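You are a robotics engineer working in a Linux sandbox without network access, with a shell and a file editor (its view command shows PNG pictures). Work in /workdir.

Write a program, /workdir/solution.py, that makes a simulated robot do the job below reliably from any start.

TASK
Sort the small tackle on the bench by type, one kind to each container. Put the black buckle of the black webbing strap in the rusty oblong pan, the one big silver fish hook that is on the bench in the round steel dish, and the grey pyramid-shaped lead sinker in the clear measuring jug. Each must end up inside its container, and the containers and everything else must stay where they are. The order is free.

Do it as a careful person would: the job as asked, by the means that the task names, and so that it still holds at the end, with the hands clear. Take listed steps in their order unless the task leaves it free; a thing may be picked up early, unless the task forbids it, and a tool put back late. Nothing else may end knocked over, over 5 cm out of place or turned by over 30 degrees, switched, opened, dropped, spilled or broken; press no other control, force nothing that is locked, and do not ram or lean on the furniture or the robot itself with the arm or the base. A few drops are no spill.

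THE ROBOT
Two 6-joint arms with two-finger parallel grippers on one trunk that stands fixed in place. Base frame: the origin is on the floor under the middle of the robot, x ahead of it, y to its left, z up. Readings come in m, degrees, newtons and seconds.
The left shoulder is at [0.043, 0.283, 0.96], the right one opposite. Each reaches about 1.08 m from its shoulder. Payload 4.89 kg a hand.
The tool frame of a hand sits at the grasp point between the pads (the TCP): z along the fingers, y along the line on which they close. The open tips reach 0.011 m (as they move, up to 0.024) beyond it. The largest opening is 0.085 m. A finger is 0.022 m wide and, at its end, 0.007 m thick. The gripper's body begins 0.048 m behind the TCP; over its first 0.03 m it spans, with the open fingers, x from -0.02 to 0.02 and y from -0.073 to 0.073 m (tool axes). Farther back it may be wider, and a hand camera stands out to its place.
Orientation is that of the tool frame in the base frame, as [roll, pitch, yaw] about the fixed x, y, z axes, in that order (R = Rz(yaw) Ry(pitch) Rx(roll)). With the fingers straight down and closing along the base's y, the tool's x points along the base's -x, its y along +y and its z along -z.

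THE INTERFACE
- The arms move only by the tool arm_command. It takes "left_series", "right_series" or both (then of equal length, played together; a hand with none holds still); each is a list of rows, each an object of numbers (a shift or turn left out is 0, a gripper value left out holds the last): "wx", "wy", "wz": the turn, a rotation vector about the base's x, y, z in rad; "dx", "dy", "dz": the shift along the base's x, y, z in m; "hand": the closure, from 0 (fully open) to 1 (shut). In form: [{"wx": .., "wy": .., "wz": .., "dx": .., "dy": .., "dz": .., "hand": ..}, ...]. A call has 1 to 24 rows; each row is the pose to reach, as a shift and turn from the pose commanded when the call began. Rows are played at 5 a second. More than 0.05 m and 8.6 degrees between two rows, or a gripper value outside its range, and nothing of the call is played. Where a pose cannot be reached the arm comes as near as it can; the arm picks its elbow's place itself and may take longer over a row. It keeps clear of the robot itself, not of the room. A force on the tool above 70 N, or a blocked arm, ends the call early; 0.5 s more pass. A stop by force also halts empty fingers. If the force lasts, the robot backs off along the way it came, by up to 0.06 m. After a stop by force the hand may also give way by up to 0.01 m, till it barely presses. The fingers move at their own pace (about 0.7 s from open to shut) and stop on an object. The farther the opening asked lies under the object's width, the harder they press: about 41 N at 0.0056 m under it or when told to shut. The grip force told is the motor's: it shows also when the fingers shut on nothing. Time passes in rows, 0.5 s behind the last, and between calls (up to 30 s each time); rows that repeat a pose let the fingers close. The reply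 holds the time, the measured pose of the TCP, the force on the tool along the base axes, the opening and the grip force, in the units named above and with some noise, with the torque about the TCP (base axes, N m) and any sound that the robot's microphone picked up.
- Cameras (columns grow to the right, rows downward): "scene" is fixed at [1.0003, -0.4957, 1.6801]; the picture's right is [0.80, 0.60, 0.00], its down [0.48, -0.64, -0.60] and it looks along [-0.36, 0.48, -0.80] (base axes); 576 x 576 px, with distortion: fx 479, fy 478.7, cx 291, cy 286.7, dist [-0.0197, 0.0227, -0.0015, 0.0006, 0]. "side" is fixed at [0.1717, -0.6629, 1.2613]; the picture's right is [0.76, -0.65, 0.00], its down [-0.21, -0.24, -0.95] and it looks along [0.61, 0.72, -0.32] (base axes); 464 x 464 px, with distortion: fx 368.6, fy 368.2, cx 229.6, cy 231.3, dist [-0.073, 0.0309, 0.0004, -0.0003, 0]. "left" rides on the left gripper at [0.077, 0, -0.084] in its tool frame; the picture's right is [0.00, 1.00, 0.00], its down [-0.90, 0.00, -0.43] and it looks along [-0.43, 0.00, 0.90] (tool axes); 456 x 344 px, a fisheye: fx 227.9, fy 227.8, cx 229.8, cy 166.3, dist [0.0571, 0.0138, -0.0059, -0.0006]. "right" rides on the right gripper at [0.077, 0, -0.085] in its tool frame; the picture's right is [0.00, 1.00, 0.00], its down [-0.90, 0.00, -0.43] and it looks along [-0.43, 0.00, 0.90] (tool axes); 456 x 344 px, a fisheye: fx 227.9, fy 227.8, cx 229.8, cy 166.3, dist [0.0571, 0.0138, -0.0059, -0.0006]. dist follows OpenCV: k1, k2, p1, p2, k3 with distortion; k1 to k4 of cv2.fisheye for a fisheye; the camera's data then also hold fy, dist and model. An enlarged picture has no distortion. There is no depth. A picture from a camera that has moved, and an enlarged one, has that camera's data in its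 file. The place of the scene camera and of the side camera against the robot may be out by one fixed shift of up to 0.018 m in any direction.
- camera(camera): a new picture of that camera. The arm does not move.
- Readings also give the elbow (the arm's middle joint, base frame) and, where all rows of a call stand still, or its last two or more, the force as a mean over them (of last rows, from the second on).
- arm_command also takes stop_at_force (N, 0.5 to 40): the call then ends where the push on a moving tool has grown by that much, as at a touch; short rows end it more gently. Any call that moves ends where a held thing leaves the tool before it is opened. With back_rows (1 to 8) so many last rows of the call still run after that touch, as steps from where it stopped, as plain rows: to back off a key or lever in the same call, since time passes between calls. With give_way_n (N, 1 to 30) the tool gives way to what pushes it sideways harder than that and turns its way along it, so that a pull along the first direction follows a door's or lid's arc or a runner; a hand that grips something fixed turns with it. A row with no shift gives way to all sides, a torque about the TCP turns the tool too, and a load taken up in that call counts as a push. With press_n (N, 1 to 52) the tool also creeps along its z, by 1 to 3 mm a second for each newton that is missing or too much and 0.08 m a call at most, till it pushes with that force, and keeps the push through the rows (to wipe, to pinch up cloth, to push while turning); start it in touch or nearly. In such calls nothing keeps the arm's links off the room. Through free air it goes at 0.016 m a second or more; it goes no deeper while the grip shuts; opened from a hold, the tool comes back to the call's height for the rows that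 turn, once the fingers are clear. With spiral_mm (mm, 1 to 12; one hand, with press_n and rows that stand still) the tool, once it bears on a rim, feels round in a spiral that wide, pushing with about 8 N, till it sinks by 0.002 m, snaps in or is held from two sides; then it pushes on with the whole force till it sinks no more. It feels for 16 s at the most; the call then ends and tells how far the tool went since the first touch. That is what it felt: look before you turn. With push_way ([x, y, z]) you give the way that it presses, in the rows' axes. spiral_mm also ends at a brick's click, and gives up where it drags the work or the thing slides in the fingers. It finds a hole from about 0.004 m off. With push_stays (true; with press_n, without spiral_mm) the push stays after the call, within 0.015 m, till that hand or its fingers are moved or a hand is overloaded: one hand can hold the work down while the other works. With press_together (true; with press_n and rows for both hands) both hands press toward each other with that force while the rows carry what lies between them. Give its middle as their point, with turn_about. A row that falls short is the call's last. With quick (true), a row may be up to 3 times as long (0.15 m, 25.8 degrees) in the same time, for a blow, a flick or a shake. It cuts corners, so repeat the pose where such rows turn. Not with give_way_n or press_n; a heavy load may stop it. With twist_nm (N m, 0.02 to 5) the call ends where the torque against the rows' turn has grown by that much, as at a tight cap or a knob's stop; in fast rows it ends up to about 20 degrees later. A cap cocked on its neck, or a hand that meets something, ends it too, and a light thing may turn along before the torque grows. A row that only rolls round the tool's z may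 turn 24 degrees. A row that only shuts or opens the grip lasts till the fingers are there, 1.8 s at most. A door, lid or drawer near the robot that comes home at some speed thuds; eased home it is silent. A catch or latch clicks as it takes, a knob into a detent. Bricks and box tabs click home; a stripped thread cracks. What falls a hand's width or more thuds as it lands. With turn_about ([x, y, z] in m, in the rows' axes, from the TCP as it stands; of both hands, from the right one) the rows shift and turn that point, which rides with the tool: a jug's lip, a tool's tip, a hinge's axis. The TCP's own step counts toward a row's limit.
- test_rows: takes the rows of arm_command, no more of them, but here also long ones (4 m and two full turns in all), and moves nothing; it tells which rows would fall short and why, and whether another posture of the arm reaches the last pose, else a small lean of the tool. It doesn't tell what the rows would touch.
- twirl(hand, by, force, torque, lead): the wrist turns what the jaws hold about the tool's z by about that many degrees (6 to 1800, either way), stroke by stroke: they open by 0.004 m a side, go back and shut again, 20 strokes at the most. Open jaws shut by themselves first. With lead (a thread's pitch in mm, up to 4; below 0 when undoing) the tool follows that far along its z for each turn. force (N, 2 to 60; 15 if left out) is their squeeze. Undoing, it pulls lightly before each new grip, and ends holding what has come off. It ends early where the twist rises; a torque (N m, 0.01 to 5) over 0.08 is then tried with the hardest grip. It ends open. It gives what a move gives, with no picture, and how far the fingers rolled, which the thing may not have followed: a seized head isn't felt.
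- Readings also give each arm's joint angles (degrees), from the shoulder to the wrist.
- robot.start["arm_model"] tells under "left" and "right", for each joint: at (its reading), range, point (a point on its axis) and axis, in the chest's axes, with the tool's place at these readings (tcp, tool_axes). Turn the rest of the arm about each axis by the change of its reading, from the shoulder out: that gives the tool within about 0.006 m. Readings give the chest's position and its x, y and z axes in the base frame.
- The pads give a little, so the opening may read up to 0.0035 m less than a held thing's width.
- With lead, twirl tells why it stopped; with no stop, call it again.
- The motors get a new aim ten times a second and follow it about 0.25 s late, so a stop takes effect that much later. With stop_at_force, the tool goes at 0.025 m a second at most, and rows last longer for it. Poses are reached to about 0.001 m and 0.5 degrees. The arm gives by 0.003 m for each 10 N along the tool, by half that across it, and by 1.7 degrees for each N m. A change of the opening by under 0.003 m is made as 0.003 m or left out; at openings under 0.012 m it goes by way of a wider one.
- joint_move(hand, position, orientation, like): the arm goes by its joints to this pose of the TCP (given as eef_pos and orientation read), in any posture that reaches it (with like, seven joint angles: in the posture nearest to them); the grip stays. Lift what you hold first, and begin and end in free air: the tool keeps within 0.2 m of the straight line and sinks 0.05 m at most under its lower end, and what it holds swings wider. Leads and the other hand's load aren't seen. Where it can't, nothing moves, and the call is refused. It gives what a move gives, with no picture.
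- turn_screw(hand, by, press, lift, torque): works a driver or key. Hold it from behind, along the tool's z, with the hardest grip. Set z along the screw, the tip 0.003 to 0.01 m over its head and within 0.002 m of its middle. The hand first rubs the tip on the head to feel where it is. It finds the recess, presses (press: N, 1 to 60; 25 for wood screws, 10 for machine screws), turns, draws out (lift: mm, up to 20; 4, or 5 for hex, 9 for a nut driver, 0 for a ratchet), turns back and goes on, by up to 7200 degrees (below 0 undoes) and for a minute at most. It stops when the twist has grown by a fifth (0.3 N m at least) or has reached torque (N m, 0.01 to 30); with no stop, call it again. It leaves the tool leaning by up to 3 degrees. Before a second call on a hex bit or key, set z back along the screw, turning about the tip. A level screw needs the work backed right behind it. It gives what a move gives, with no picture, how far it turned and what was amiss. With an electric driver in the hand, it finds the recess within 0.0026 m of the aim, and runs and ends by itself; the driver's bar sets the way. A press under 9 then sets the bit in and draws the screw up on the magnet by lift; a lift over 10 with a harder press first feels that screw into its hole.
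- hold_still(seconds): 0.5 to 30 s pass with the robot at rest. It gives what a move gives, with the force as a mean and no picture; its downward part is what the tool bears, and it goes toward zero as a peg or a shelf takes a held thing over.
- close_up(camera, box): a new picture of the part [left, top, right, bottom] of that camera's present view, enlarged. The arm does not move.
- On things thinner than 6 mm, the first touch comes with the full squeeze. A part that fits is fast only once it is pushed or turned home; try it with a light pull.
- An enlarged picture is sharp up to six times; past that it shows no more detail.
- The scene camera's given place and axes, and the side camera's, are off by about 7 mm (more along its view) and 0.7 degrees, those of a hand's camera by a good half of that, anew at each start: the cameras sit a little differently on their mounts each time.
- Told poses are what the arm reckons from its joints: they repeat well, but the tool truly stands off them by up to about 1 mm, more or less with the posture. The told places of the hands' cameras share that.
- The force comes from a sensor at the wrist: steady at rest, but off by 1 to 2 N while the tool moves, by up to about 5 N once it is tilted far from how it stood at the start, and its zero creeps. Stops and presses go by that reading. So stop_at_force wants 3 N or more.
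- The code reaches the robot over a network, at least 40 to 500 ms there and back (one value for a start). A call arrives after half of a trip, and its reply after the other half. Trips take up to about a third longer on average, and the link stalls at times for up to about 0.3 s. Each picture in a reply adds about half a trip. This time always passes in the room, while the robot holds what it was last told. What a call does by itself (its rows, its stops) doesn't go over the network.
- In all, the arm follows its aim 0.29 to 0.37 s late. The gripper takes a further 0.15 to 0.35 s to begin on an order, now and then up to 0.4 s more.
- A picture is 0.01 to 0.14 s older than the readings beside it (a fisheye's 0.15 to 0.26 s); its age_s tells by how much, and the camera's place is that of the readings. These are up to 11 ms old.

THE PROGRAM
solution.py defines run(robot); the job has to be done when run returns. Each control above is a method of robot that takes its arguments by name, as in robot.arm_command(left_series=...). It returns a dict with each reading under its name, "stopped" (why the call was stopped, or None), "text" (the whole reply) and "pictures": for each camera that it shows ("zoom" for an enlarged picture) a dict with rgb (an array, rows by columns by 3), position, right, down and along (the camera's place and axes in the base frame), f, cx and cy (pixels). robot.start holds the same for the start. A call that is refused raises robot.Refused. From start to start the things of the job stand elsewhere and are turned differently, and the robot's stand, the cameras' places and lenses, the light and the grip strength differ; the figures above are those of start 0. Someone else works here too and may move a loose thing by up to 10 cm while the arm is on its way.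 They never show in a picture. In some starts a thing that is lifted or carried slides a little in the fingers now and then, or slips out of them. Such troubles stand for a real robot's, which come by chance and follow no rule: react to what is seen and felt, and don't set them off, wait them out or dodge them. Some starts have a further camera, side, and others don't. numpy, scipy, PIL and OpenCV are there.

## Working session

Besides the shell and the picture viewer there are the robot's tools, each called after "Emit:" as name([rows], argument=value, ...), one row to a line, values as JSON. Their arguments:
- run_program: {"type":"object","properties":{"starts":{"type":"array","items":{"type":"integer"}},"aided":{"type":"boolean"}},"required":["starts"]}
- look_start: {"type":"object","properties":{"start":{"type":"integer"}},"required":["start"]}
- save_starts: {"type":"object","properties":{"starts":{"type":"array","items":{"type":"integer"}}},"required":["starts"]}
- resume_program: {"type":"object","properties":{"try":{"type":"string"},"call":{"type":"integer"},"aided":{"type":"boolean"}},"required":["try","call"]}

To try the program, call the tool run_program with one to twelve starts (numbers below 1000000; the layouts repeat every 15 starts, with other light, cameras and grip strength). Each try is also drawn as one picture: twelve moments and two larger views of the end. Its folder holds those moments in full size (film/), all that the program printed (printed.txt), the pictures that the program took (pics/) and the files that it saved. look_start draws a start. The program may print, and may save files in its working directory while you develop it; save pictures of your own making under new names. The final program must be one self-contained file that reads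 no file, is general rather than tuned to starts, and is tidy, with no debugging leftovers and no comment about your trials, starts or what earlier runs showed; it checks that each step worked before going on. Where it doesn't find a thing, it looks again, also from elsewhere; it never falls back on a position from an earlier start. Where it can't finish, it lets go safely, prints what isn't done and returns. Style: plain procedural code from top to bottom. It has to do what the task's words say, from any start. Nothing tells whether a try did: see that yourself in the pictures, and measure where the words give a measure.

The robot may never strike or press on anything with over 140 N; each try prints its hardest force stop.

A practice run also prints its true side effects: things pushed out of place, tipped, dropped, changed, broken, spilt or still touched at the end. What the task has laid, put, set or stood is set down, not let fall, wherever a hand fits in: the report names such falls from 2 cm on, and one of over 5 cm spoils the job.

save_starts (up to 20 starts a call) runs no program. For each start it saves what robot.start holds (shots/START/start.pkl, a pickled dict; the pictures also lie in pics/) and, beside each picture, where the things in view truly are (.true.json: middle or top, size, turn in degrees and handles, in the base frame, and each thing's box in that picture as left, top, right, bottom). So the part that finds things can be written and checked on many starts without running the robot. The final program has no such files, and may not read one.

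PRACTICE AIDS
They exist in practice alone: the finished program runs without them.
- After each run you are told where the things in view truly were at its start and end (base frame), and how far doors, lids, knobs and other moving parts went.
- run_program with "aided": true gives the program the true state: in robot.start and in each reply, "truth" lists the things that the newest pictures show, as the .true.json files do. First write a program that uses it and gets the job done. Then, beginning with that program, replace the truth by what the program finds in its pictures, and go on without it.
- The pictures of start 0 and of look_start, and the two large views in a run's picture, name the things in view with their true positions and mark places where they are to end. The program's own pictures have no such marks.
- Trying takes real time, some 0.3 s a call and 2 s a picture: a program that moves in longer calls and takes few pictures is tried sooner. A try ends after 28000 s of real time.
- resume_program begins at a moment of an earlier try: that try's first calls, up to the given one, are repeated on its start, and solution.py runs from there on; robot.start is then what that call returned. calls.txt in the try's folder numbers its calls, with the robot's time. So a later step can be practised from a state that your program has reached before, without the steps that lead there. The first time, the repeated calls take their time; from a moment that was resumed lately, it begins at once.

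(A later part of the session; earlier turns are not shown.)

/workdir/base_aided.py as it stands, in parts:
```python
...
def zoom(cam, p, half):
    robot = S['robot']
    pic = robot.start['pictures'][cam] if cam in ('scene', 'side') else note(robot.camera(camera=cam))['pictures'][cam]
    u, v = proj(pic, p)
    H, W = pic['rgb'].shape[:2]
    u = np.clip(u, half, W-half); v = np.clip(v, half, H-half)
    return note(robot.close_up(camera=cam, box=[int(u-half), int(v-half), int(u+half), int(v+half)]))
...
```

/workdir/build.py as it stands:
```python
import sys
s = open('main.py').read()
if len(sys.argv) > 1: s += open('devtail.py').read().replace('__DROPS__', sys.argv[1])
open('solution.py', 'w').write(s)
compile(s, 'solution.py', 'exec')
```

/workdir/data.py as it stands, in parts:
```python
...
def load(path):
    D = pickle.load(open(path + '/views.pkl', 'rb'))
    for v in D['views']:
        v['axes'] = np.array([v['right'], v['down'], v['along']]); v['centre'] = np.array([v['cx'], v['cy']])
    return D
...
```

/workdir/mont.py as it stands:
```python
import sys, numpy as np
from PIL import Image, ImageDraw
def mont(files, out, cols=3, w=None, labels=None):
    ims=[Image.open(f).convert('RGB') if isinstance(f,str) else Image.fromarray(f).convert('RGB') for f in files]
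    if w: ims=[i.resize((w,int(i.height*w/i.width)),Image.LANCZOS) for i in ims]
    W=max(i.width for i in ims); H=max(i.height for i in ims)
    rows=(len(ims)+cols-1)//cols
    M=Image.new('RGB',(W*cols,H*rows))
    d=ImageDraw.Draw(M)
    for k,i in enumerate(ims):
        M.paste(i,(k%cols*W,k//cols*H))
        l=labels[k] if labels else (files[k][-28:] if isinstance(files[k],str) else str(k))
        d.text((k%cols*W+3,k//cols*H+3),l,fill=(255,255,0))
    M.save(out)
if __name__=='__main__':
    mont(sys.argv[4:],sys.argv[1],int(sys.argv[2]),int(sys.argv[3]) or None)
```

```bash
cd /workdir && cp main.py main_old8.py && python - <<'E'
import cv2,numpy as np,glob,json
from mont import mont
R='runs/027_start7507'
P=sorted(glob.glob(f'{R}/pics/*zoom.png')); J=[json.load(open(p[:-4]+'.json')) for p in P]
C=[l.split() for l in open(f'{R}/calls.txt') if 'close_up' in l]
print(len(P),len(C))
I=range(19,min(len(P),47))
mont([cv2.imread(P[i])[...,::-1].copy() for i in I],'tmp/a.png',7,220,[f"{i} c{C[i][0]} {C[i][1]}s {J[i]['position'][0]:.2f},{J[i]['position'][1]:.2f}" for i in I])
E
```

```text
83 83
```

View /workdir/tmp/a.png

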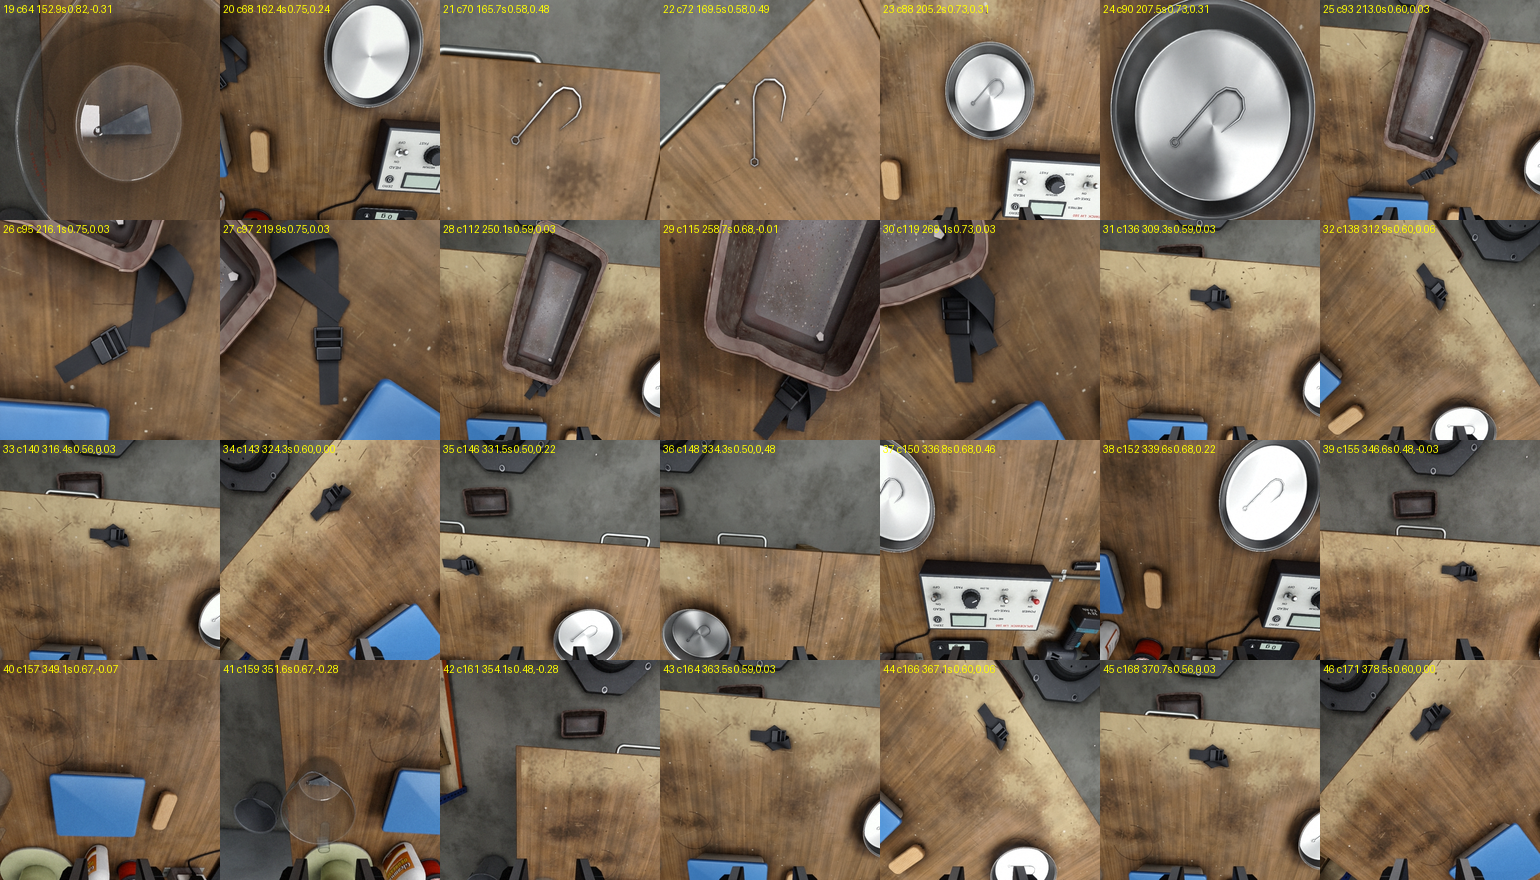

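```bash
cd /workdir && sed -n '97,136p' runs/027_start7507/calls.txt | awk '{printf "%s:%s%s ", $1,$2,($4=="close_up"?"*":"")}'; echo; ls runs/027_start7507/film; cat > solution.py <<'E'
import cv2, numpy as np
def run(robot):
    s = robot.start
    print(s['clock'], s['stopped'], *[(k, s[k]) for k in s if k.split('_', 1)[-1] in ('eef_pos', 'orientation', 'ft_force', 'finger_gap')])
    ims = []
    for c in ('scene', 'side', 'left', 'right'):
        try: r = robot.camera(camera=c)
        except robot.Refused: continue
        cv2.imwrite(f'my_{c}.png', r['pictures'][c]['rgb'][..., ::-1])
        print(c, [(t['name'], t['centre'], t.get('tilt')) for t in r['truth'] if 'pan' in t['name'] or 'buckle' in t['name']])
E
```

```text
97:219.9* 98:222.0 99:223.8 100:225.2 101:226.2 102:231.8 103:234.6 104:236.2 105:237.9 106:239.7 107:241.9 108:243.3 109:245.3 110:246.9 111:249.9 112:250.1* 113:254.5 114:258.5 115:258.7* 116:260.7 117:264.7 118:268.9 119:269.1* 120:271.1 121:272.9 122:274.3 123:275.3 124:280.9 125:283.7 126:285.1 127:287.5 128:289.5 129:291.5 130:296.0 131:299.8 132:301.0 133:303.0 134:305.1 135:309.1 136:309.3* 
00_0s.png
01_22s.png
02_46s.png
03_90s.png
04_120s.png
05_153s.png
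06_194s.png
07_245s.png
08_303s.png
09_360s.png
10_449s.png
11_539s.png
```

Emit:
resume_program(try="027_start7507", call=129, aided=true)

```text
start 7507: the program ran to its end; ended at 293 s after 4 calls; force stops 0; side effects: strap buckle is still touched; strap is still touched; picture: runs/028_start7507/film.png
truly, at the start (base frame, m): strap buckle middle [0.772, 0.022, 0.812], turned 118.0 degrees; rusty loaf pan middle [0.597, 0.031, 0.836], turned -20.0 degrees; big fishing hook middle [0.58, 0.482, 0.809], turned -43.0 degrees; steel parts dish middle [0.798, 0.238, 0.827], turned 3.0 degrees; small lead pyramid sinker middle [0.663, 0.198, 0.817], turned -47.0 degrees; measuring jug middle [0.856, -0.299, 0.879], turned 5.0 degrees
truly, at the end (base frame, m): rusty loaf pan middle [0.591, 0.036, 0.836], turned -17.0 degrees; big fishing hook middle [0.732, 0.306, 0.822], turned -44.0 degrees; steel parts dish middle [0.732, 0.309, 0.827], turned 3.0 degrees; small lead pyramid sinker middle [0.84, -0.305, 0.821], turned 13.0 degrees; measuring jug middle [0.857, -0.297, 0.879], turned 5.0 degrees; black webbing strap middle [0.727, 0.037, 0.815], its own corners [[0.766, 0.013, 0.817], [0.771, 0.029, 0.825], [0.747, 0.02, 0.818], [0.754, 0.035, 0.811]], 42% lying open; white plastic chip middle [0.678, 0.039, 0.812], turned -7.0 degrees; white rinse tub middle [0.877, -0.069, 0.837], turned -94.0 degrees; blue tub lid middle [0.877, -0.069, 0.864], turned -94.0 degrees; tackle drawer middle [0.687, -0.069, 0.688], slid to 0.0 (shut 0.0, open 0.32); nail brush middle [0.907, 0.085, 0.824], turned -9.0 degrees; degreaser bottle middle [1.066, -0.081, 0.942], turned -24.0 degrees; degreaser bottle trigger middle [1.033, -0.067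, 1.032], turned to -0.0 degrees (shut 0.0, open 20.0); drive head switch middle [0.881, 0.372, 0.897], turned to -0.0 degrees (shut 0.0, open 48.0); tool drawer middle [0.719, 0.399, 0.688], slid to 0.0 (shut 0.0, open 0.32); counter zero key middle [0.948, 0.363, 0.878], slid to -0.0 (shut 0.0, open 0.002)
truly, parts that move: drive head switch turns from 0 (shut) to 48 (open) degrees: -0 at the start, -0 to -0 on the way, -0 at the end; speed dial turns from 0 (shut) to 240 (open) degrees: 0 at the start, 0 to 0 on the way, 0 at the end; tool drawer slides from 0 (shut) to 320 (open) mm: 0 at the start, 0 to 0 on the way, 0 at the end; counter zero key slides from 0 (shut) to 2 (open) mm: -0 at the start, -0 to -0 on the way, -0 at the end; take-up switch turns from 0 (shut) to 48 (open) degrees: -0 at the start, -0 to -0 on the way, -0 at the end; power switch turns from 0 (shut) to 48 (open) degrees: -0 at the start, -0 to -0 on the way, -0 at the end; degreaser bottle trigger turns from 0 (shut) to 20 (open) degrees: -0 at the start, -0 to -0 on the way, -0 at the end; tackle drawer slides from 0 (shut) to 320 (open) mm: 0 at the start, 0 to 0 on the way, 0 at the end
291.5 None ('left_eef_pos', [0.7271, 0.0315, 0.8365]) ('left_orientation', [-179.9, -0.1, 161.9]) ('left_ft_force', [0.3, 0.2, 0.4]) ('left_finger_gap', 0.0231) ('right_eef_pos', [0.3604, -0.4196, 1.1997]) ('right_orientation', [179.8, 0.0, -180.0]) ('right_ft_force', [-0.2, 0.3, 0.8]) ('right_finger_gap', 0.032)
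scene [('strap buckle', [0.717, 0.035, 0.822], 35), ('rusty loaf pan', [0.591, 0.036, 0.836], 0)]
side [('strap buckle', [0.717, 0.035, 0.822], 35), ('rusty loaf pan', [0.591, 0.036, 0.836], 0)]
left [('rusty loaf pan', [0.591, 0.036, 0.836], 0)]
right [('rusty loaf pan', [0.591, 0.036, 0.836], 0)]
```

Emit:
resume_program(try="027_start7507", call=130, aided=true)

```text
start 7507: the program ran to its end; ended at 297 s after 4 calls; force stops 0; side effects: chip on the floor; chip was pushed out of place; loaf pan was pushed out of place; strap buckle is still touched; strap is still touched; picture: runs/029_start7507/film.png
truly, at the start (base frame, m): strap buckle middle [0.772, 0.022, 0.812], turned 118.0 degrees; rusty loaf pan middle [0.597, 0.031, 0.836], turned -20.0 degrees; big fishing hook middle [0.58, 0.482, 0.809], turned -43.0 degrees; steel parts dish middle [0.798, 0.238, 0.827], turned 3.0 degrees; small lead pyramid sinker middle [0.663, 0.198, 0.817], turned -47.0 degrees; measuring jug middle [0.856, -0.299, 0.879], turned 5.0 degrees
truly, at the end (base frame, m): strap buckle middle [0.559, 0.047, 0.863], turned 84.0 degrees; rusty loaf pan middle [0.36, -0.115, 0.036], turned -88.0 degrees; big fishing hook middle [0.732, 0.306, 0.822], turned -44.0 degrees; steel parts dish middle [0.732, 0.309, 0.827], turned 3.0 degrees; small lead pyramid sinker middle [0.84, -0.305, 0.821], turned 13.0 degrees; measuring jug middle [0.857, -0.297, 0.879], turned 5.0 degrees; black webbing strap middle [0.564, 0.037, 0.852], its own corners [[0.561, -0.006, 0.846], [0.574, -0.006, 0.859], [0.549, 0.015, 0.854], [0.565, 0.01, 0.847]], 39% lying open; tackle drawer middle [0.687, -0.069, 0.688], slid to 0.0 (shut 0.0, open 0.32); blue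 tub lid middle [0.877, -0.069, 0.864], turned -94.0 degrees; white rinse tub middle [0.877, -0.069, 0.837], turned -94.0 degrees; nail brush middle [0.907, 0.085, 0.824], turned -9.0 degrees; tool drawer middle [0.719, 0.399, 0.688], slid to 0.0 (shut 0.0, open 0.32)
truly, parts that move: tackle drawer slides from 0 (shut) to 320 (open) mm: 0 at the start, 0 to 0 on the way, 0 at the end; degreaser bottle trigger turns from 0 (shut) to 20 (open) degrees: -0 at the start, -0 to -0 on the way, -0 at the end; drive head switch turns from 0 (shut) to 48 (open) degrees: -0 at the start, -0 to -0 on the way, -0 at the end; tool drawer slides from 0 (shut) to 320 (open) mm: 0 at the start, 0 to 0 on the way, 0 at the end; counter zero key slides from 0 (shut) to 2 (open) mm: -0 at the start, -0 to -0 on the way, -0 at the end
296.0 None ('left_eef_pos', [0.5578, 0.0354, 0.8773]) ('left_orientation', [179.7, 0.1, 84.9]) ('left_ft_force', [-0.6, -0.5, 0.6]) ('left_finger_gap', 0.0228) ('right_eef_pos', [0.3602, -0.4196, 1.1998]) ('right_orientation', [179.8, 0.0, -180.0]) ('right_ft_force', [-0.1, 0.2, 0.1]) ('right_finger_gap', 0.032)
scene [('strap buckle', [0.559, 0.046, 0.863], 36), ('rusty loaf pan', [0.36, -0.115, 0.036], 0)]
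side [('strap buckle', [0.559, 0.047, 0.863], 36), ('rusty loaf pan', [0.36, -0.115, 0.036], 0)]
left [('strap buckle', [0.559, 0.047, 0.863], 36), ('rusty loaf pan', [0.36, -0.115, 0.036], 0)]
right [('strap buckle', [0.559, 0.047, 0.863], 36), ('rusty loaf pan', [0.36, -0.115, 0.036], 0)]
```

```bash
cd /workdir && cp solution.py probe.py && python build.py && python - <<'E'
import cv2,glob
from mont import mont
P=sorted(glob.glob('runs/028_start7507/my_*.png'))+sorted(glob.glob('runs/029_start7507/my_*.png'))
mont([cv2.resize(cv2.imread(p)[...,::-1],(400,400)) for p in P],'tmp/a.png',len(P)//2,400,[p[5:] for p in P])
E
```

```text
(no output)
```

View /workdir/tmp/a.png

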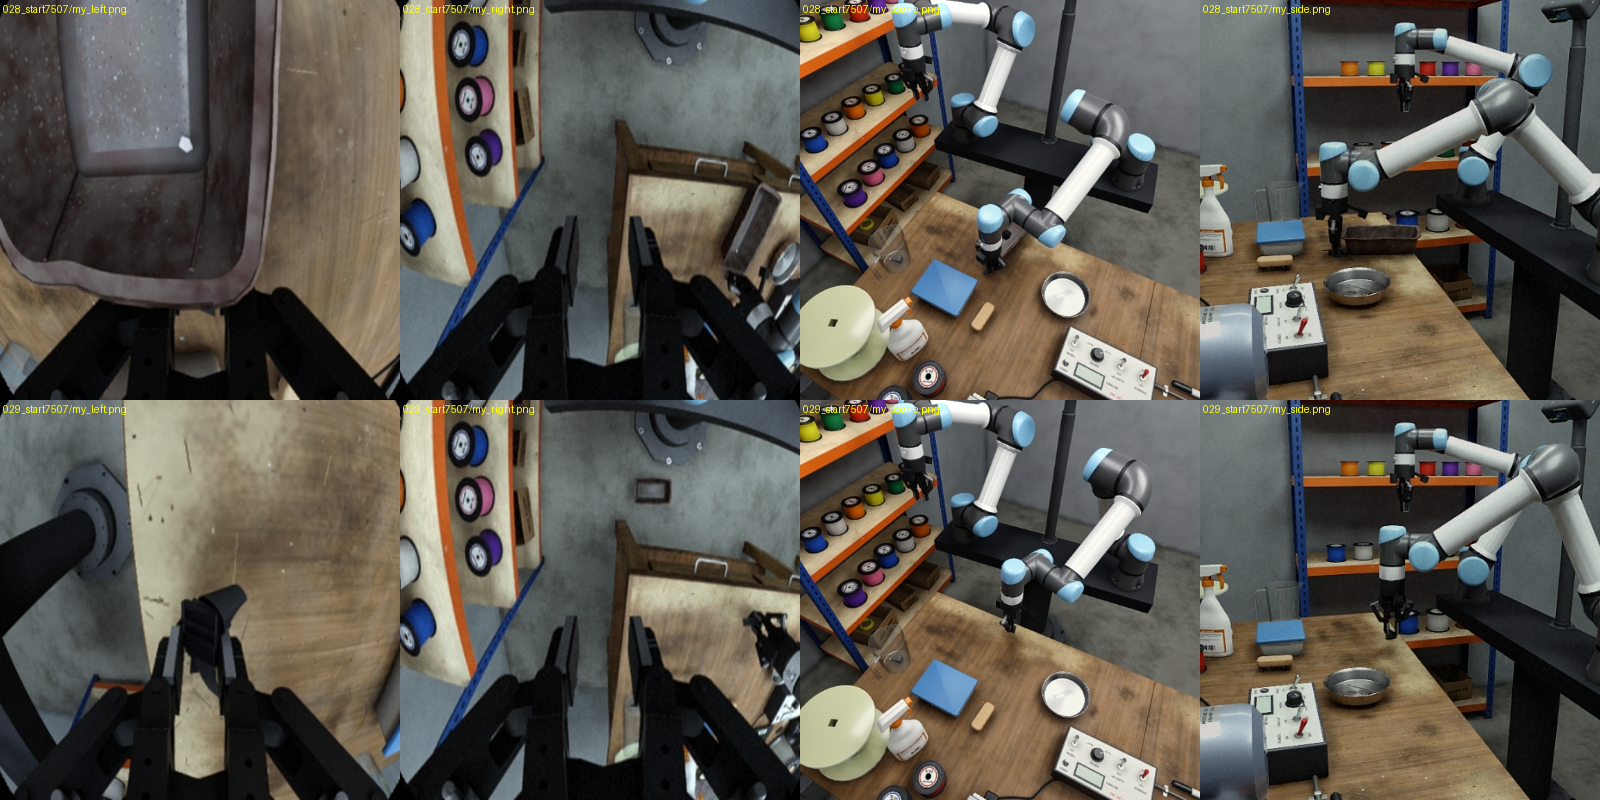

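```bash
cd /workdir && md5sum solution.py main.py main_old8.py && sed -n 1,420p main.py
```

```text
d14a862ead6522ec3d7371979ec5a0fa  solution.py
d14a862ead6522ec3d7371979ec5a0fa  main.py
d14a862ead6522ec3d7371979ec5a0fa  main_old8.py
"""Sorts the tackle: the sinker into the jug, the hook into the dish and the strap's buckle into the pan.

Everything is found by fitting outlines to the edges in the hand cameras' pictures.
Lengths are in metres and angles in radians, but the outlines are drawn in millimetres and degrees.
"""
from itertools import product

import cv2
import numpy as np
from scipy.ndimage import binary_dilation, binary_opening, distance_transform_edt, label, maximum_filter1d
from scipy.optimize import least_squares, minimize
from scipy.spatial import ConvexHull, cKDTree
from scipy.spatial.transform import Rotation

JOBS = (('sinker', 'jug'), ('hook', 'dish'), ('buckle', 'pan'))
CONTAINERS = [container for _, container in JOBS]
LUMPS = {'sinker': {'areas': (0.00015, 0.0011), 'spread': 0.04, 'gaps': (0.005, 0.06), 'spare': 0.001},
         'buckle': {'areas': (0.0006, 0.006), 'spread': 0.16, 'gaps': (0, 0.04), 'spare': -0.0012}}
ATTEMPTS = 14

UP = np.array([0.0, 0.0, 1.0])
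FINGERS_DOWN = np.diag([-1.0, 1.0, -1.0])
ARM_BASE = {'left': np.array([0.06, 0.42]), 'right': np.array([0.06, -0.42])}
PARKED = {'left': np.array([0.36, 0.42, 1.2]), 'right': np.array([0.36, -0.42, 1.2])}
UPRIGHT_REACH = 0.90
FULL_GAP = 0.085
ROW = ('dx', 'dy', 'dz', 'wx', 'wy', 'wz')

WORK_AREA = (0.36, -0.50, 1.04, 0.64)
ROUGH_BENCH_HEIGHT = 0.80
TRAVEL_HEIGHT = 0.22
CARRY_HEIGHT = 0.07
OVER_RIM = 0.038
STRAP_LIFT = 0.29
SLIDE = 0.05
APPROACH = 0.13
TALL = 0.11
CALIBRATION_SPOT = {'left': (0.64, 0.30), 'right': (0.64, 0.05)}
SURVEY_SPOTS = {'left': ((0.60, 0.20), (0.60, 0.46), (0.80, 0.44), (0.80, 0.20)),
                'right': ((0.58, -0.05), (0.79, -0.08), (0.79, -0.30), (0.58, -0.30))}
WIDE, MEDIUM, NEAR = [125, 0, 335, 200], [150, 40, 310, 200], [160, 0, 300, 140]


# Shapes

def unit(angle):
    return np.array([np.cos(angle), np.sin(angle)])


def arc(radius, start, end, z, middle=(0, 0)):
    return [(*(middle + radius * unit(a)), z) for a in np.radians(np.linspace(start, end, 25))]


def oblong(a, b, z):
    """The two halves of an oblong with round corners and bowed sides."""
    quarter = np.array([(1, 0, 1), (0.99, 0.7, 1), (0.965, 0.85, 1), (0.9, 0.95, 1), (0.5, 0.985, 1), (0, 1, 1)])
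    half = np.r_[quarter, quarter[-2::-1] * (-1, 1, 1)] * (a, b, z)
    return [half, half * (1, -1, 1)]


def model(parts, inside, **facts):
    """A shape to look for: evenly spread points and tangents along each part of its outline, and points inside it.

    For the search, the facts give the level of its edges, the cell size, the turns and sizes to try, the entries of
    its pose that are free, the least merit and the limits of its tones.
    Tackle has a middle, grips (x, y, direction, width), the height to spare under the fingertips and flats to push on.
    A container has the room inside and its roundness, the heights of floor and release, and the far arm's reach.
    """
    points, tangents = [], []
    for line in parts:
        line = np.array(line, float) / 1000
        length = np.r_[0, np.cumsum(np.linalg.norm(np.diff(line, axis=0), axis=1))]
        cuts = np.array([np.interp(np.linspace(0, length[-1], 49), length, c) for c in line.T]).T
        points.append((cuts[1:] + cuts[:-1]) / 2)
        tangents.append(np.diff(cuts, axis=0))
    return dict(facts, points=np.array(points), tangents=np.array(tangents), inside=np.array(inside, float) / 1000)


def hook_model(side):
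    parts = [[(0, -13.2, 1), (25, -13.2, 1)], [(25, -13.2, 1), (49, -13.2, 1)], arc(13.1, 180, 270, 1),
             arc(13.1, 90, 180, 1), [(0, 13.2, 1), (15, 10.6, 1)], arc(3.3, 0, 360, 1, (52.4, -13.2))]
    return model([np.array(part) * (1, side, 1) for part in parts], [(x, -13.2 * side, 1) for x in range(0, 48, 4)],
                 level=0.001, cell=0.0008, turns=range(0, 360, 5), sizes=(0.95, 1.05), free=[0, 1, 3, 4],
                 least=0.45, tones=((-9, -0.95), (9, -0.08)), middle=0.021, spare=-0.0012,
                 flats=((-10, 0), (-7, 9), (-7, -9), (50, -13.2 * side)),
                 grips=((4, 0, 0, 30), (21, -6.6 * side, 90, 70), (28, -13.2 * side, 0, 4)))


def lying_sinker_model():
    parts = [[(-5.5, -10, 19.7), (32, -2.8, 5.4)], [(-5.5, 10, 19.7), (32, 2.8, 5.4)],
             [(-5.5, -10, 19.7), (-5.5, 10, 19.7)]]
    return model(parts, [(x, y * (9 - x / 5.2), 17.6 - 0.38 * x) for x in range(-2, 28, 4) for y in (-0.5, 0, 0.5)],
                 level=0.015, cell=0.0008, turns=range(0, 360, 8), sizes=(0.95, 1.07), free=[0, 1, 3, 4],
                 least=0.54, tones=((-9, -0.95), (9, -0.15)), middle=0.012, spare=0.001, headroom=0.005,
                 flats=(), grips=((2.5, 0, 0, 19),))


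def standing_sinker_model():
    """From above it is a dark square with its diagonals and a light tip."""
    square = np.array([(1, 1, 1), (-1, 1, 1), (-1, -1, 1), (1, -1, 1), (1, 1, 1)])
    base, top = square * (10.3, 10.3, 0.5), square * (2.8, 2.8, 39)
    parts = [base[:3], base[2:]] + [[base[i], *top[i:i + 3], base[i + 2]] for i in (0, 1)]
    return model(parts, arc(7, 0, 360, 18), tip=square[:4] * (0.0018, 0.0018, 0.039),
                 level=0, cell=0.0006, turns=range(0, 90, 10), sizes=(0.96, 1.06), free=[0, 1, 3, 4],
                 least=0.29, tones=((-9, -0.7), (0.1, 0.1)), middle=0, spare=0.001, headroom=0.005,
                 flats=(), grips=((0, 0, 0, 19), (0, 0, 90, 19)))


def buckle_model(face_up):
    """Face up the buckle shows its bars; face down only its sides show, beside the strap's short end."""
    if face_up:
        parts = [[(-13, y, 4), (13, 1.06 * y, 4)] for y in (-11.5, 11.5)]
        parts += [[(x, -10, 4), (x, 10, 4)] for x in (-13.2, -2.5, 3.3, 13)]
    else:
        parts = [[(-13, y, 4), (-13, 1.26 * y, 4), (13.3, 1.39 * y, 4), (13.3, y, 4)] for y in (-9, 9)]
        parts += [[(-15, y, 4), (-52.5, y, 4), (-52.5, 0, 4)] for y in (-9, 9)]
    return model(parts, [(x, y, 4) for x in range(-10, 11, 5) for y in range(-8, 9, 4)],
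                 level=0.004, cell=0.0006, turns=range(0, 360, 10 if face_up else 5), sizes=(1.0,), free=[0, 1, 3],
                 least=0.26 if face_up else 0.55, tones=((-9, -0.95), (0.4, -0.15)), middle=0, spare=-0.001,
                 flats=((0, 0), (8, 0), (-8, 0), (0, 6), (0, -6)), grips=((0, 0, 0, 25), (0, 0, 90, 27)))


def pan_model():
    return model(oblong(114.5, 62, 57) + oblong(104.5, 55.5, 57), np.concatenate(oblong(97, 48, 30)),
                 level=0.057, cell=0.0016, turns=range(0, 180, 3), sizes=(0.96, 1.0, 1.04), free=[0, 1, 3, 4, 5],
                 least=0.44, tones=((-9, -0.48), (-0.2, 9)),
                 room=(0.1, 0.048), roundness=8, floor=0.003, release=0.03, reach=0.94)


def dish_model():
    return model([arc(73.5, 0, 180, 42), arc(73.5, 180, 360, 42), arc(62, 0, 360, 14)], arc(35, 0, 360, 14),
                 level=0.042, cell=0.0014, turns=(0,), sizes=np.arange(0.88, 1.13, 0.03), free=[0, 1, 4],
                 least=0.5, tones=((-9, -0.95), (9, -0.15)),
                 room=(0.062, 0.062), roundness=2, floor=0.014, release=0.037, reach=0.94)


def jug_model():
    halves = [[(96, 9 * side, 131)] + arc(59, 9 * side, 125 * side, 145) + [(-69, 9 * side, 145), (-71, 0, 145)]
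              for side in (1, -1)]
    return model(halves + [arc(48, 0, 360, 2)], arc(35, 0, 360, 2),
                 level=0.145, cell=0.0012, turns=range(0, 360, 6), sizes=(0.95, 1.0, 1.05), free=[0, 1, 3, 4],
                 least=0.38, tones=((-9, -0.45), (9, 9)),
                 room=(0.05, 0.05), roundness=2, floor=0.002, release=0.109, reach=0.86)


MODELS = {'dish': [dish_model()], 'pan': [pan_model()], 'jug': [jug_model()],
          'sinker': [lying_sinker_model(), standing_sinker_model()], 'hook': [hook_model(1), hook_model(-1)],
          'buckle': [buckle_model(True), buckle_model(False)]}


def placed(pose, points):
    """Points of a model at pose: x, y, z, yaw, size and relative width."""
    x, y, z, yaw, size, width = pose
    c, s = unit(yaw)
    return (np.asarray(points) * size * (1, width, 1)) @ np.array([[c, s, 0], [-s, c, 0], [0, 0, 1]]) + (x, y, z)


def middle_of(fit):
    return placed(fit['pose'], (fit['model'].get('middle', 0), 0, 0))


def outline_of(fit):
    return placed(fit['pose'], fit['model']['points'].reshape(-1, 3))


def around(point, half):
    return point[0] - half, point[1] - half, point[0] + half, point[1] + half


def in_area(point, area):
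    return area[0] < point[0] < area[2] and area[1] < point[1] < area[3]


def on_bench(job, points):
    return (points[..., :2] @ job['edges'][:, :2].T + job['edges'][:, 2]).max(-1) < 0.005


def lies_in(job, point, container):
    if container not in job['found']:
        return False
    shape, (x, y, _, yaw, size, _) = (job['found'][container][key] for key in ('model', 'pose'))
    local = np.array([unit(yaw), unit(yaw + np.pi / 2)]) @ (point[:2] - (x, y)) / size
    return np.linalg.norm(local / shape['room'], shape['roundness']) < 1


# Camera geometry

def corrected(view, fix):
    """The view with its camera shifted and turned on its mount by fix."""
    return dict(view, position=view['position'] + fix[:3] @ view['axes'],
                axes=Rotation.from_rotvec(fix[3:]).as_matrix() @ view['axes'])


def project(view, points):
    local = (points - view['position']) @ view['axes'].T
    return local[..., :2] / np.maximum(local[..., 2:], 1e-3) * view['f'] + view['centre']


def on_plane(view, pixels, z):
    rays = np.c_[(pixels - view['centre']) / view['f'], np.ones(len(pixels))] @ view['axes']
    return view['position'][:2] + rays[:, :2] * (z - view['position'][2]) / rays[:, 2:]


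def shared_marks(views, z):
    """For each two views, the pixels of the marks in the wood that both show."""
    sift = cv2.SIFT_create(1200, contrastThreshold=0.01)
    marks, pairs = [], []
    for index, view in enumerate(views):
        grey = np.log(view['rgb'].mean(2).astype(np.float32) + 10)
        detail = np.clip(128 + 400 * (grey - cv2.GaussianBlur(grey, (0, 0), 12)), 0, 255)
        points, looks = sift.detectAndCompute(detail.astype(np.uint8), None)
        if len(points) < 10:
            continue
        pixels = np.array([point.pt for point in points])
        for other, other_pixels, other_looks in marks:
            matches = [(m.queryIdx, m.trainIdx) for m, n in cv2.BFMatcher().knnMatch(looks, other_looks, 2)
                       if m.distance < 0.8 * n.distance]
            ours, theirs = np.array(matches, int).reshape(-1, 2).T
            a, b = pixels[ours], other_pixels[theirs]
            near = np.linalg.norm(on_plane(view, a, z) - on_plane(views[other], b, z), axis=1) < 0.04
            if near.sum() >= 10:
                pairs.append((index, other, a[near], b[near]))
        marks.append((index, pixels, looks))
    return pairs


def calibration(views, z):
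    """How each hand camera sits on its mount, and the bench's height, so that the views agree on the wood."""
    pairs = shared_marks(views, z)
    likely = np.tile([0.003, 0.003, 0.006, 0.005, 0.005, 0.005], 2)

    def gaps(x):
        fixed = [corrected(view, x[:6] if view['hand'] == 'left' else x[6:12]) for view in views]
        return np.concatenate([on_plane(fixed[i], a, x[12]) - on_plane(fixed[j], b, x[12]) for i, j, a, b in pairs])

    if not pairs:
        return None
    share = np.concatenate([np.full(len(a), min(1, 40 / len(a))) for _, _, a, _ in pairs])
    x = np.r_[np.zeros(12), z]
    for spread in (0.012, 0.006, 0.003, 0.002, 0.001, 0.001):
        weight = np.sqrt(share)[:, None] / (1 + (gaps(x) ** 2).sum(1, keepdims=True) / spread ** 2) / 0.001
        x = least_squares(lambda x: np.r_[(gaps(x) * weight).ravel(), x[:12] / likely], x, x_scale=0.01).x
    return {'left': x[:6], 'right': x[6:12]}, x[12]


# Finding shapes in pictures

def tones_of(rgb):
    """Lightness and warmth of each pixel."""
    logs = np.log(rgb.astype(np.float32) + 8)
    return np.stack([logs.mean(-1), logs[..., 0] - logs[..., 2]], -1)


def warmth_scale(views):
    """The warmth of the wood in a hand's sweep, and a factor that evens out its contrast with the floor in front."""
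    warmth = np.array([tones_of(view['rgb'])[..., 1] for view in views])
    wood, floor = np.percentile(warmth, 75), np.median(warmth[0, :warmth.shape[1] // 8])
    return wood, 0.43 / max(wood - floor, 0.2)


def top_view(view, area, z, cell):
    """The view laid on the level z over area (x0, y0, x1, y1): its tones against the wood's, and its edges."""
    x, y = np.meshgrid(np.arange(area[0], area[2], cell), np.arange(area[1], area[3], cell), indexing='ij')
    pixels = project(view, np.dstack([x, y, np.full_like(x, z)])).astype(np.float32)
    picture = view['rgb'].astype(np.float32)
    shrink = cell * view['f'] / (view['position'][2] - z)
    if shrink > 1.2:
        picture = cv2.GaussianBlur(picture, (0, 0), 0.4 * shrink)
    flat = cv2.remap(picture, pixels, None, cv2.INTER_LINEAR, borderMode=cv2.BORDER_REPLICATE)
    last_row = min(picture.shape[0], project(view, view['fingertips'])[1])
    seen = ((pixels > 3) & (pixels < (picture.shape[1] - 4, last_row - 4))).all(2)
    tones = (tones_of(flat) - view['wood']) * view['gain']
    smooth = cv2.GaussianBlur(tones, (0, 0), 0.7) * np.float32([1, 1.5])
    field = ((cv2.Sobel(smooth, cv2.CV_32F, 0, 1) + 1j * cv2.Sobel(smooth, cv2.CV_32F, 1, 0)) ** 2).sum(2) / 64
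    grain = cv2.GaussianBlur(np.minimum(np.abs(field), 0.01), (0, 0), 6)
    field = field / (np.abs(field) + 0.012 ** 2 + 0.3 * grain) * seen
    return {'tones': tones, 'edges': np.float32(np.dstack([field.real, field.imag])), 'seen': np.float32(seen),
            'eye': view['position'], 'corner': np.array(area[:2]), 'z': z, 'cell': cell}


def cells(sheet, points):
    rays = points - sheet['eye']
    flat = sheet['eye'][:2] + rays[..., :2] * (sheet['z'] - sheet['eye'][2]) / rays[..., 2:]
    return (flat - sheet['corner']) / sheet['cell']


def sample(layer, at):
    return cv2.remap(layer, at[..., ::-1].astype(np.float32), None, cv2.INTER_LINEAR)


def edge_directions(tangents):
    angle = 2 * np.arctan2(tangents[..., 1], tangents[..., 0])
    return -np.stack([np.cos(angle), np.sin(angle)], -1)


def agreement(sheets, layers, shape, pose):
    """For each part of the outline, how well edges follow it (1 at best), and how much of it is in view."""
    points, ahead = placed(pose, shape['points']), placed(pose, shape['points'] + shape['tangents'])
    total = seen = 0
    for sheet, layer in zip(sheets, layers):
        at = cells(sheet, points)
        shown = sample(sheet['seen'], at)
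        total = total + shown * (sample(layer, at) * edge_directions(cells(sheet, ahead) - at)).sum(2)
        seen = seen + shown
    return total.sum(1) / (seen.sum(1) + 2), np.minimum(seen, 1).mean(1)


def radius_of(shape):
    return np.linalg.norm(shape['points'][..., :2], axis=-1).max()


def joined_edges(views, area, z, cell):
    """The mean of the views' edges on the level z over area. Each view is laid out only where it reaches."""
    size = np.ceil((area[2:] - area[:2]) / cell).astype(int)
    field, seen = np.zeros((*size, 2), np.float32), np.zeros(size, np.float32)
    for view in views:
        height, width, _ = view['rgb'].shape
        corners = (on_plane(view, np.array(list(product((0, width), (0, height)))), z) - area[:2]) / cell
        (i0, j0), (i1, j1) = np.clip([corners.min(0), corners.max(0)], 0, size).astype(int)
        if i0 < i1 and j0 < j1:
            sheet = top_view(view, np.tile(area[:2], 2) + cell * np.array([i0, j0, i1 - 0.5, j1 - 0.5]), z, cell)
            field[i0:i1, j0:j1] += sheet['edges']
            seen[i0:i1, j0:j1] += sheet['seen']
    return field / np.maximum(seen, 1)[..., None]


def candidates(views, shape, area, z, count):
    """The best poses for the shape in area, found by sliding its outline over the views' joined edges."""
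    cell = shape['cell']
    half = int(radius_of(shape) * max(shape['sizes']) / (2 * cell)) + 1
    padded = np.array(area) + 2 * cell * half * np.array([-1, -1, 1, 1])
    field = joined_edges(views, padded, z + shape['level'], cell)
    field = (cv2.GaussianBlur(field, (0, 0), 1.6) - 0.7 * cv2.GaussianBlur(field, (0, 0), 7))[::2, ::2]
    level = np.abs(shape['points'][..., 2].mean(1) - shape['level']) < 0.02
    options = [(yaw, size, 1) for yaw in np.radians(shape['turns']) for size in shape['sizes']]
    best, which = -np.inf, 0
    for index, option in enumerate(options):
        pose = (0, 0, 0, *option)
        at = np.rint(placed(pose, shape['points'][level])[..., :2].reshape(-1, 2) / (2 * cell)).astype(int)
        stencil = np.zeros((2 * half + 1, 2 * half + 1, 2), np.float32)
        np.add.at(stencil, tuple((at + half).T), edge_directions(placed(pose, shape['tangents'][level])).reshape(-1, 2))
        score = cv2.matchTemplate(field, stencil, cv2.TM_CCORR)
        best, which = np.maximum(best, score), np.where(score > best, index, which)
    poses = []
    for _ in range(count):
        i, j = np.unravel_index(best.argmax(), best.shape)
        poses.append(np.array([area[0] + 2 * cell * i, area[1] + 2 * cell * j, z, *options[which[i, j]]]))
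        cv2.circle(best, (int(j), int(i)), 6, float(best.min()), -1)
    return poses


def strain(pose):
    return 2 * (pose[4] - 1) ** 2 + 6 * (pose[5] - 1) ** 2


def tones_at(sheets, points):
    at = [cells(sheet, points[None]) for sheet in sheets]
    tones = np.concatenate([sample(sheet['tones'], a)[sample(sheet['seen'], a) > 0.99] for sheet, a in zip(sheets, at)])
    return np.median(tones, 0) if len(tones) else np.zeros(2)


def refine(views, shape, pose, free):
    """Fits the outline to the edges in the views, varying the entries free of its pose."""
    cell, radius = shape['cell'], radius_of(shape)
    area = around(pose, 1.25 * radius + 0.5 * shape['level'] + 0.015)
    sheets = [top_view(view, area, pose[2] + shape['level'], cell) for view in views]
    sheets = [sheet for sheet in sheets if sheet['seen'].any()] or sheets[:1]
    moves = np.diag([cell, cell, 0, cell / radius, cell / radius, cell / radius])[free]

    def cost(x):
        trial = pose + x @ moves
        return strain(trial) - agreement(sheets, layers, shape, trial)[0].mean()

    x = np.zeros(len(free))
    for blur in (2.5, 1.2):
        layers = [cv2.GaussianBlur(sheet['edges'], (0, 0), blur) for sheet in sheets]
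        options = {'initial_simplex': x + blur * np.eye(len(x) + 1, len(x), -1), 'xatol': 0.1, 'fatol': 0.002}
        x = minimize(cost, x, method='Nelder-Mead', options=options).x
    pose = pose + x @ moves
    parts, seen = agreement(sheets, layers, shape, pose)
    tones = tones_at(sheets, placed(pose, shape['inside']))
    tip_shows = 'tip' not in shape or tones_at(sheets, placed(pose, shape['tip']))[0] > tones[0] + 0.25
    return {'model': shape, 'pose': pose, 'parts': parts, 'seen': seen, 'tones': tones, 'tip shows': tip_shows}


def merit(fit):
    """How well a fit shows its shape; 0 where its size or its tones are wrong."""
    (low, high), sizes = fit['model']['tones'], fit['model']['sizes']
    parts = fit['parts'][fit['seen'] > 0.25]
    if not (len(parts) and sizes[0] - 0.06 < fit['pose'][4] < sizes[-1] + 0.11 and fit['tip shows']
            and (fit['tones'] > low).all() and (fit['tones'] < high).all()):
        return 0
    return (parts.mean() + 3 * parts.min()) / 4 - strain(fit['pose'])


def convincing(job, name, fit):
    """Whether a fit is good and in a likely place.

    Steel in the steel dish shows less well than on wood, and a dark fold of the strap can look much like the sinker.
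    """
    spot, least = middle_of(fit), fit['model']['least']
    within = [other for other in CONTAINERS if other != name and lies_in(job, spot, other)]
    likely = not within if name in CONTAINERS else bool(within) or on_bench(job, spot)
    if name == 'hook' and 'dish' in within:
        least *= 0.75
    if name == 'sinker' and fit['tones'][0] < -0.3:
        least *= 1.18
    return merit(fit) > least and likely and in_area(spot, WORK_AREA)


def keep_best(job, name, fits, in_view):
    """Notes the best of the fits as the named thing's place. False where none is convincing."""
    fits = [fit for fit in fits if fit['seen'].mean() > in_view and convincing(job, name, fit)]
    if fits:
        job['found'][name] = max(fits, key=lambda fit: merit(fit) - fit['model']['least'])
    return bool(fits)


def find(job, views, name, area):
    """Looks for the named thing in area: on the bench and, if it is small, also on top of something."""
```

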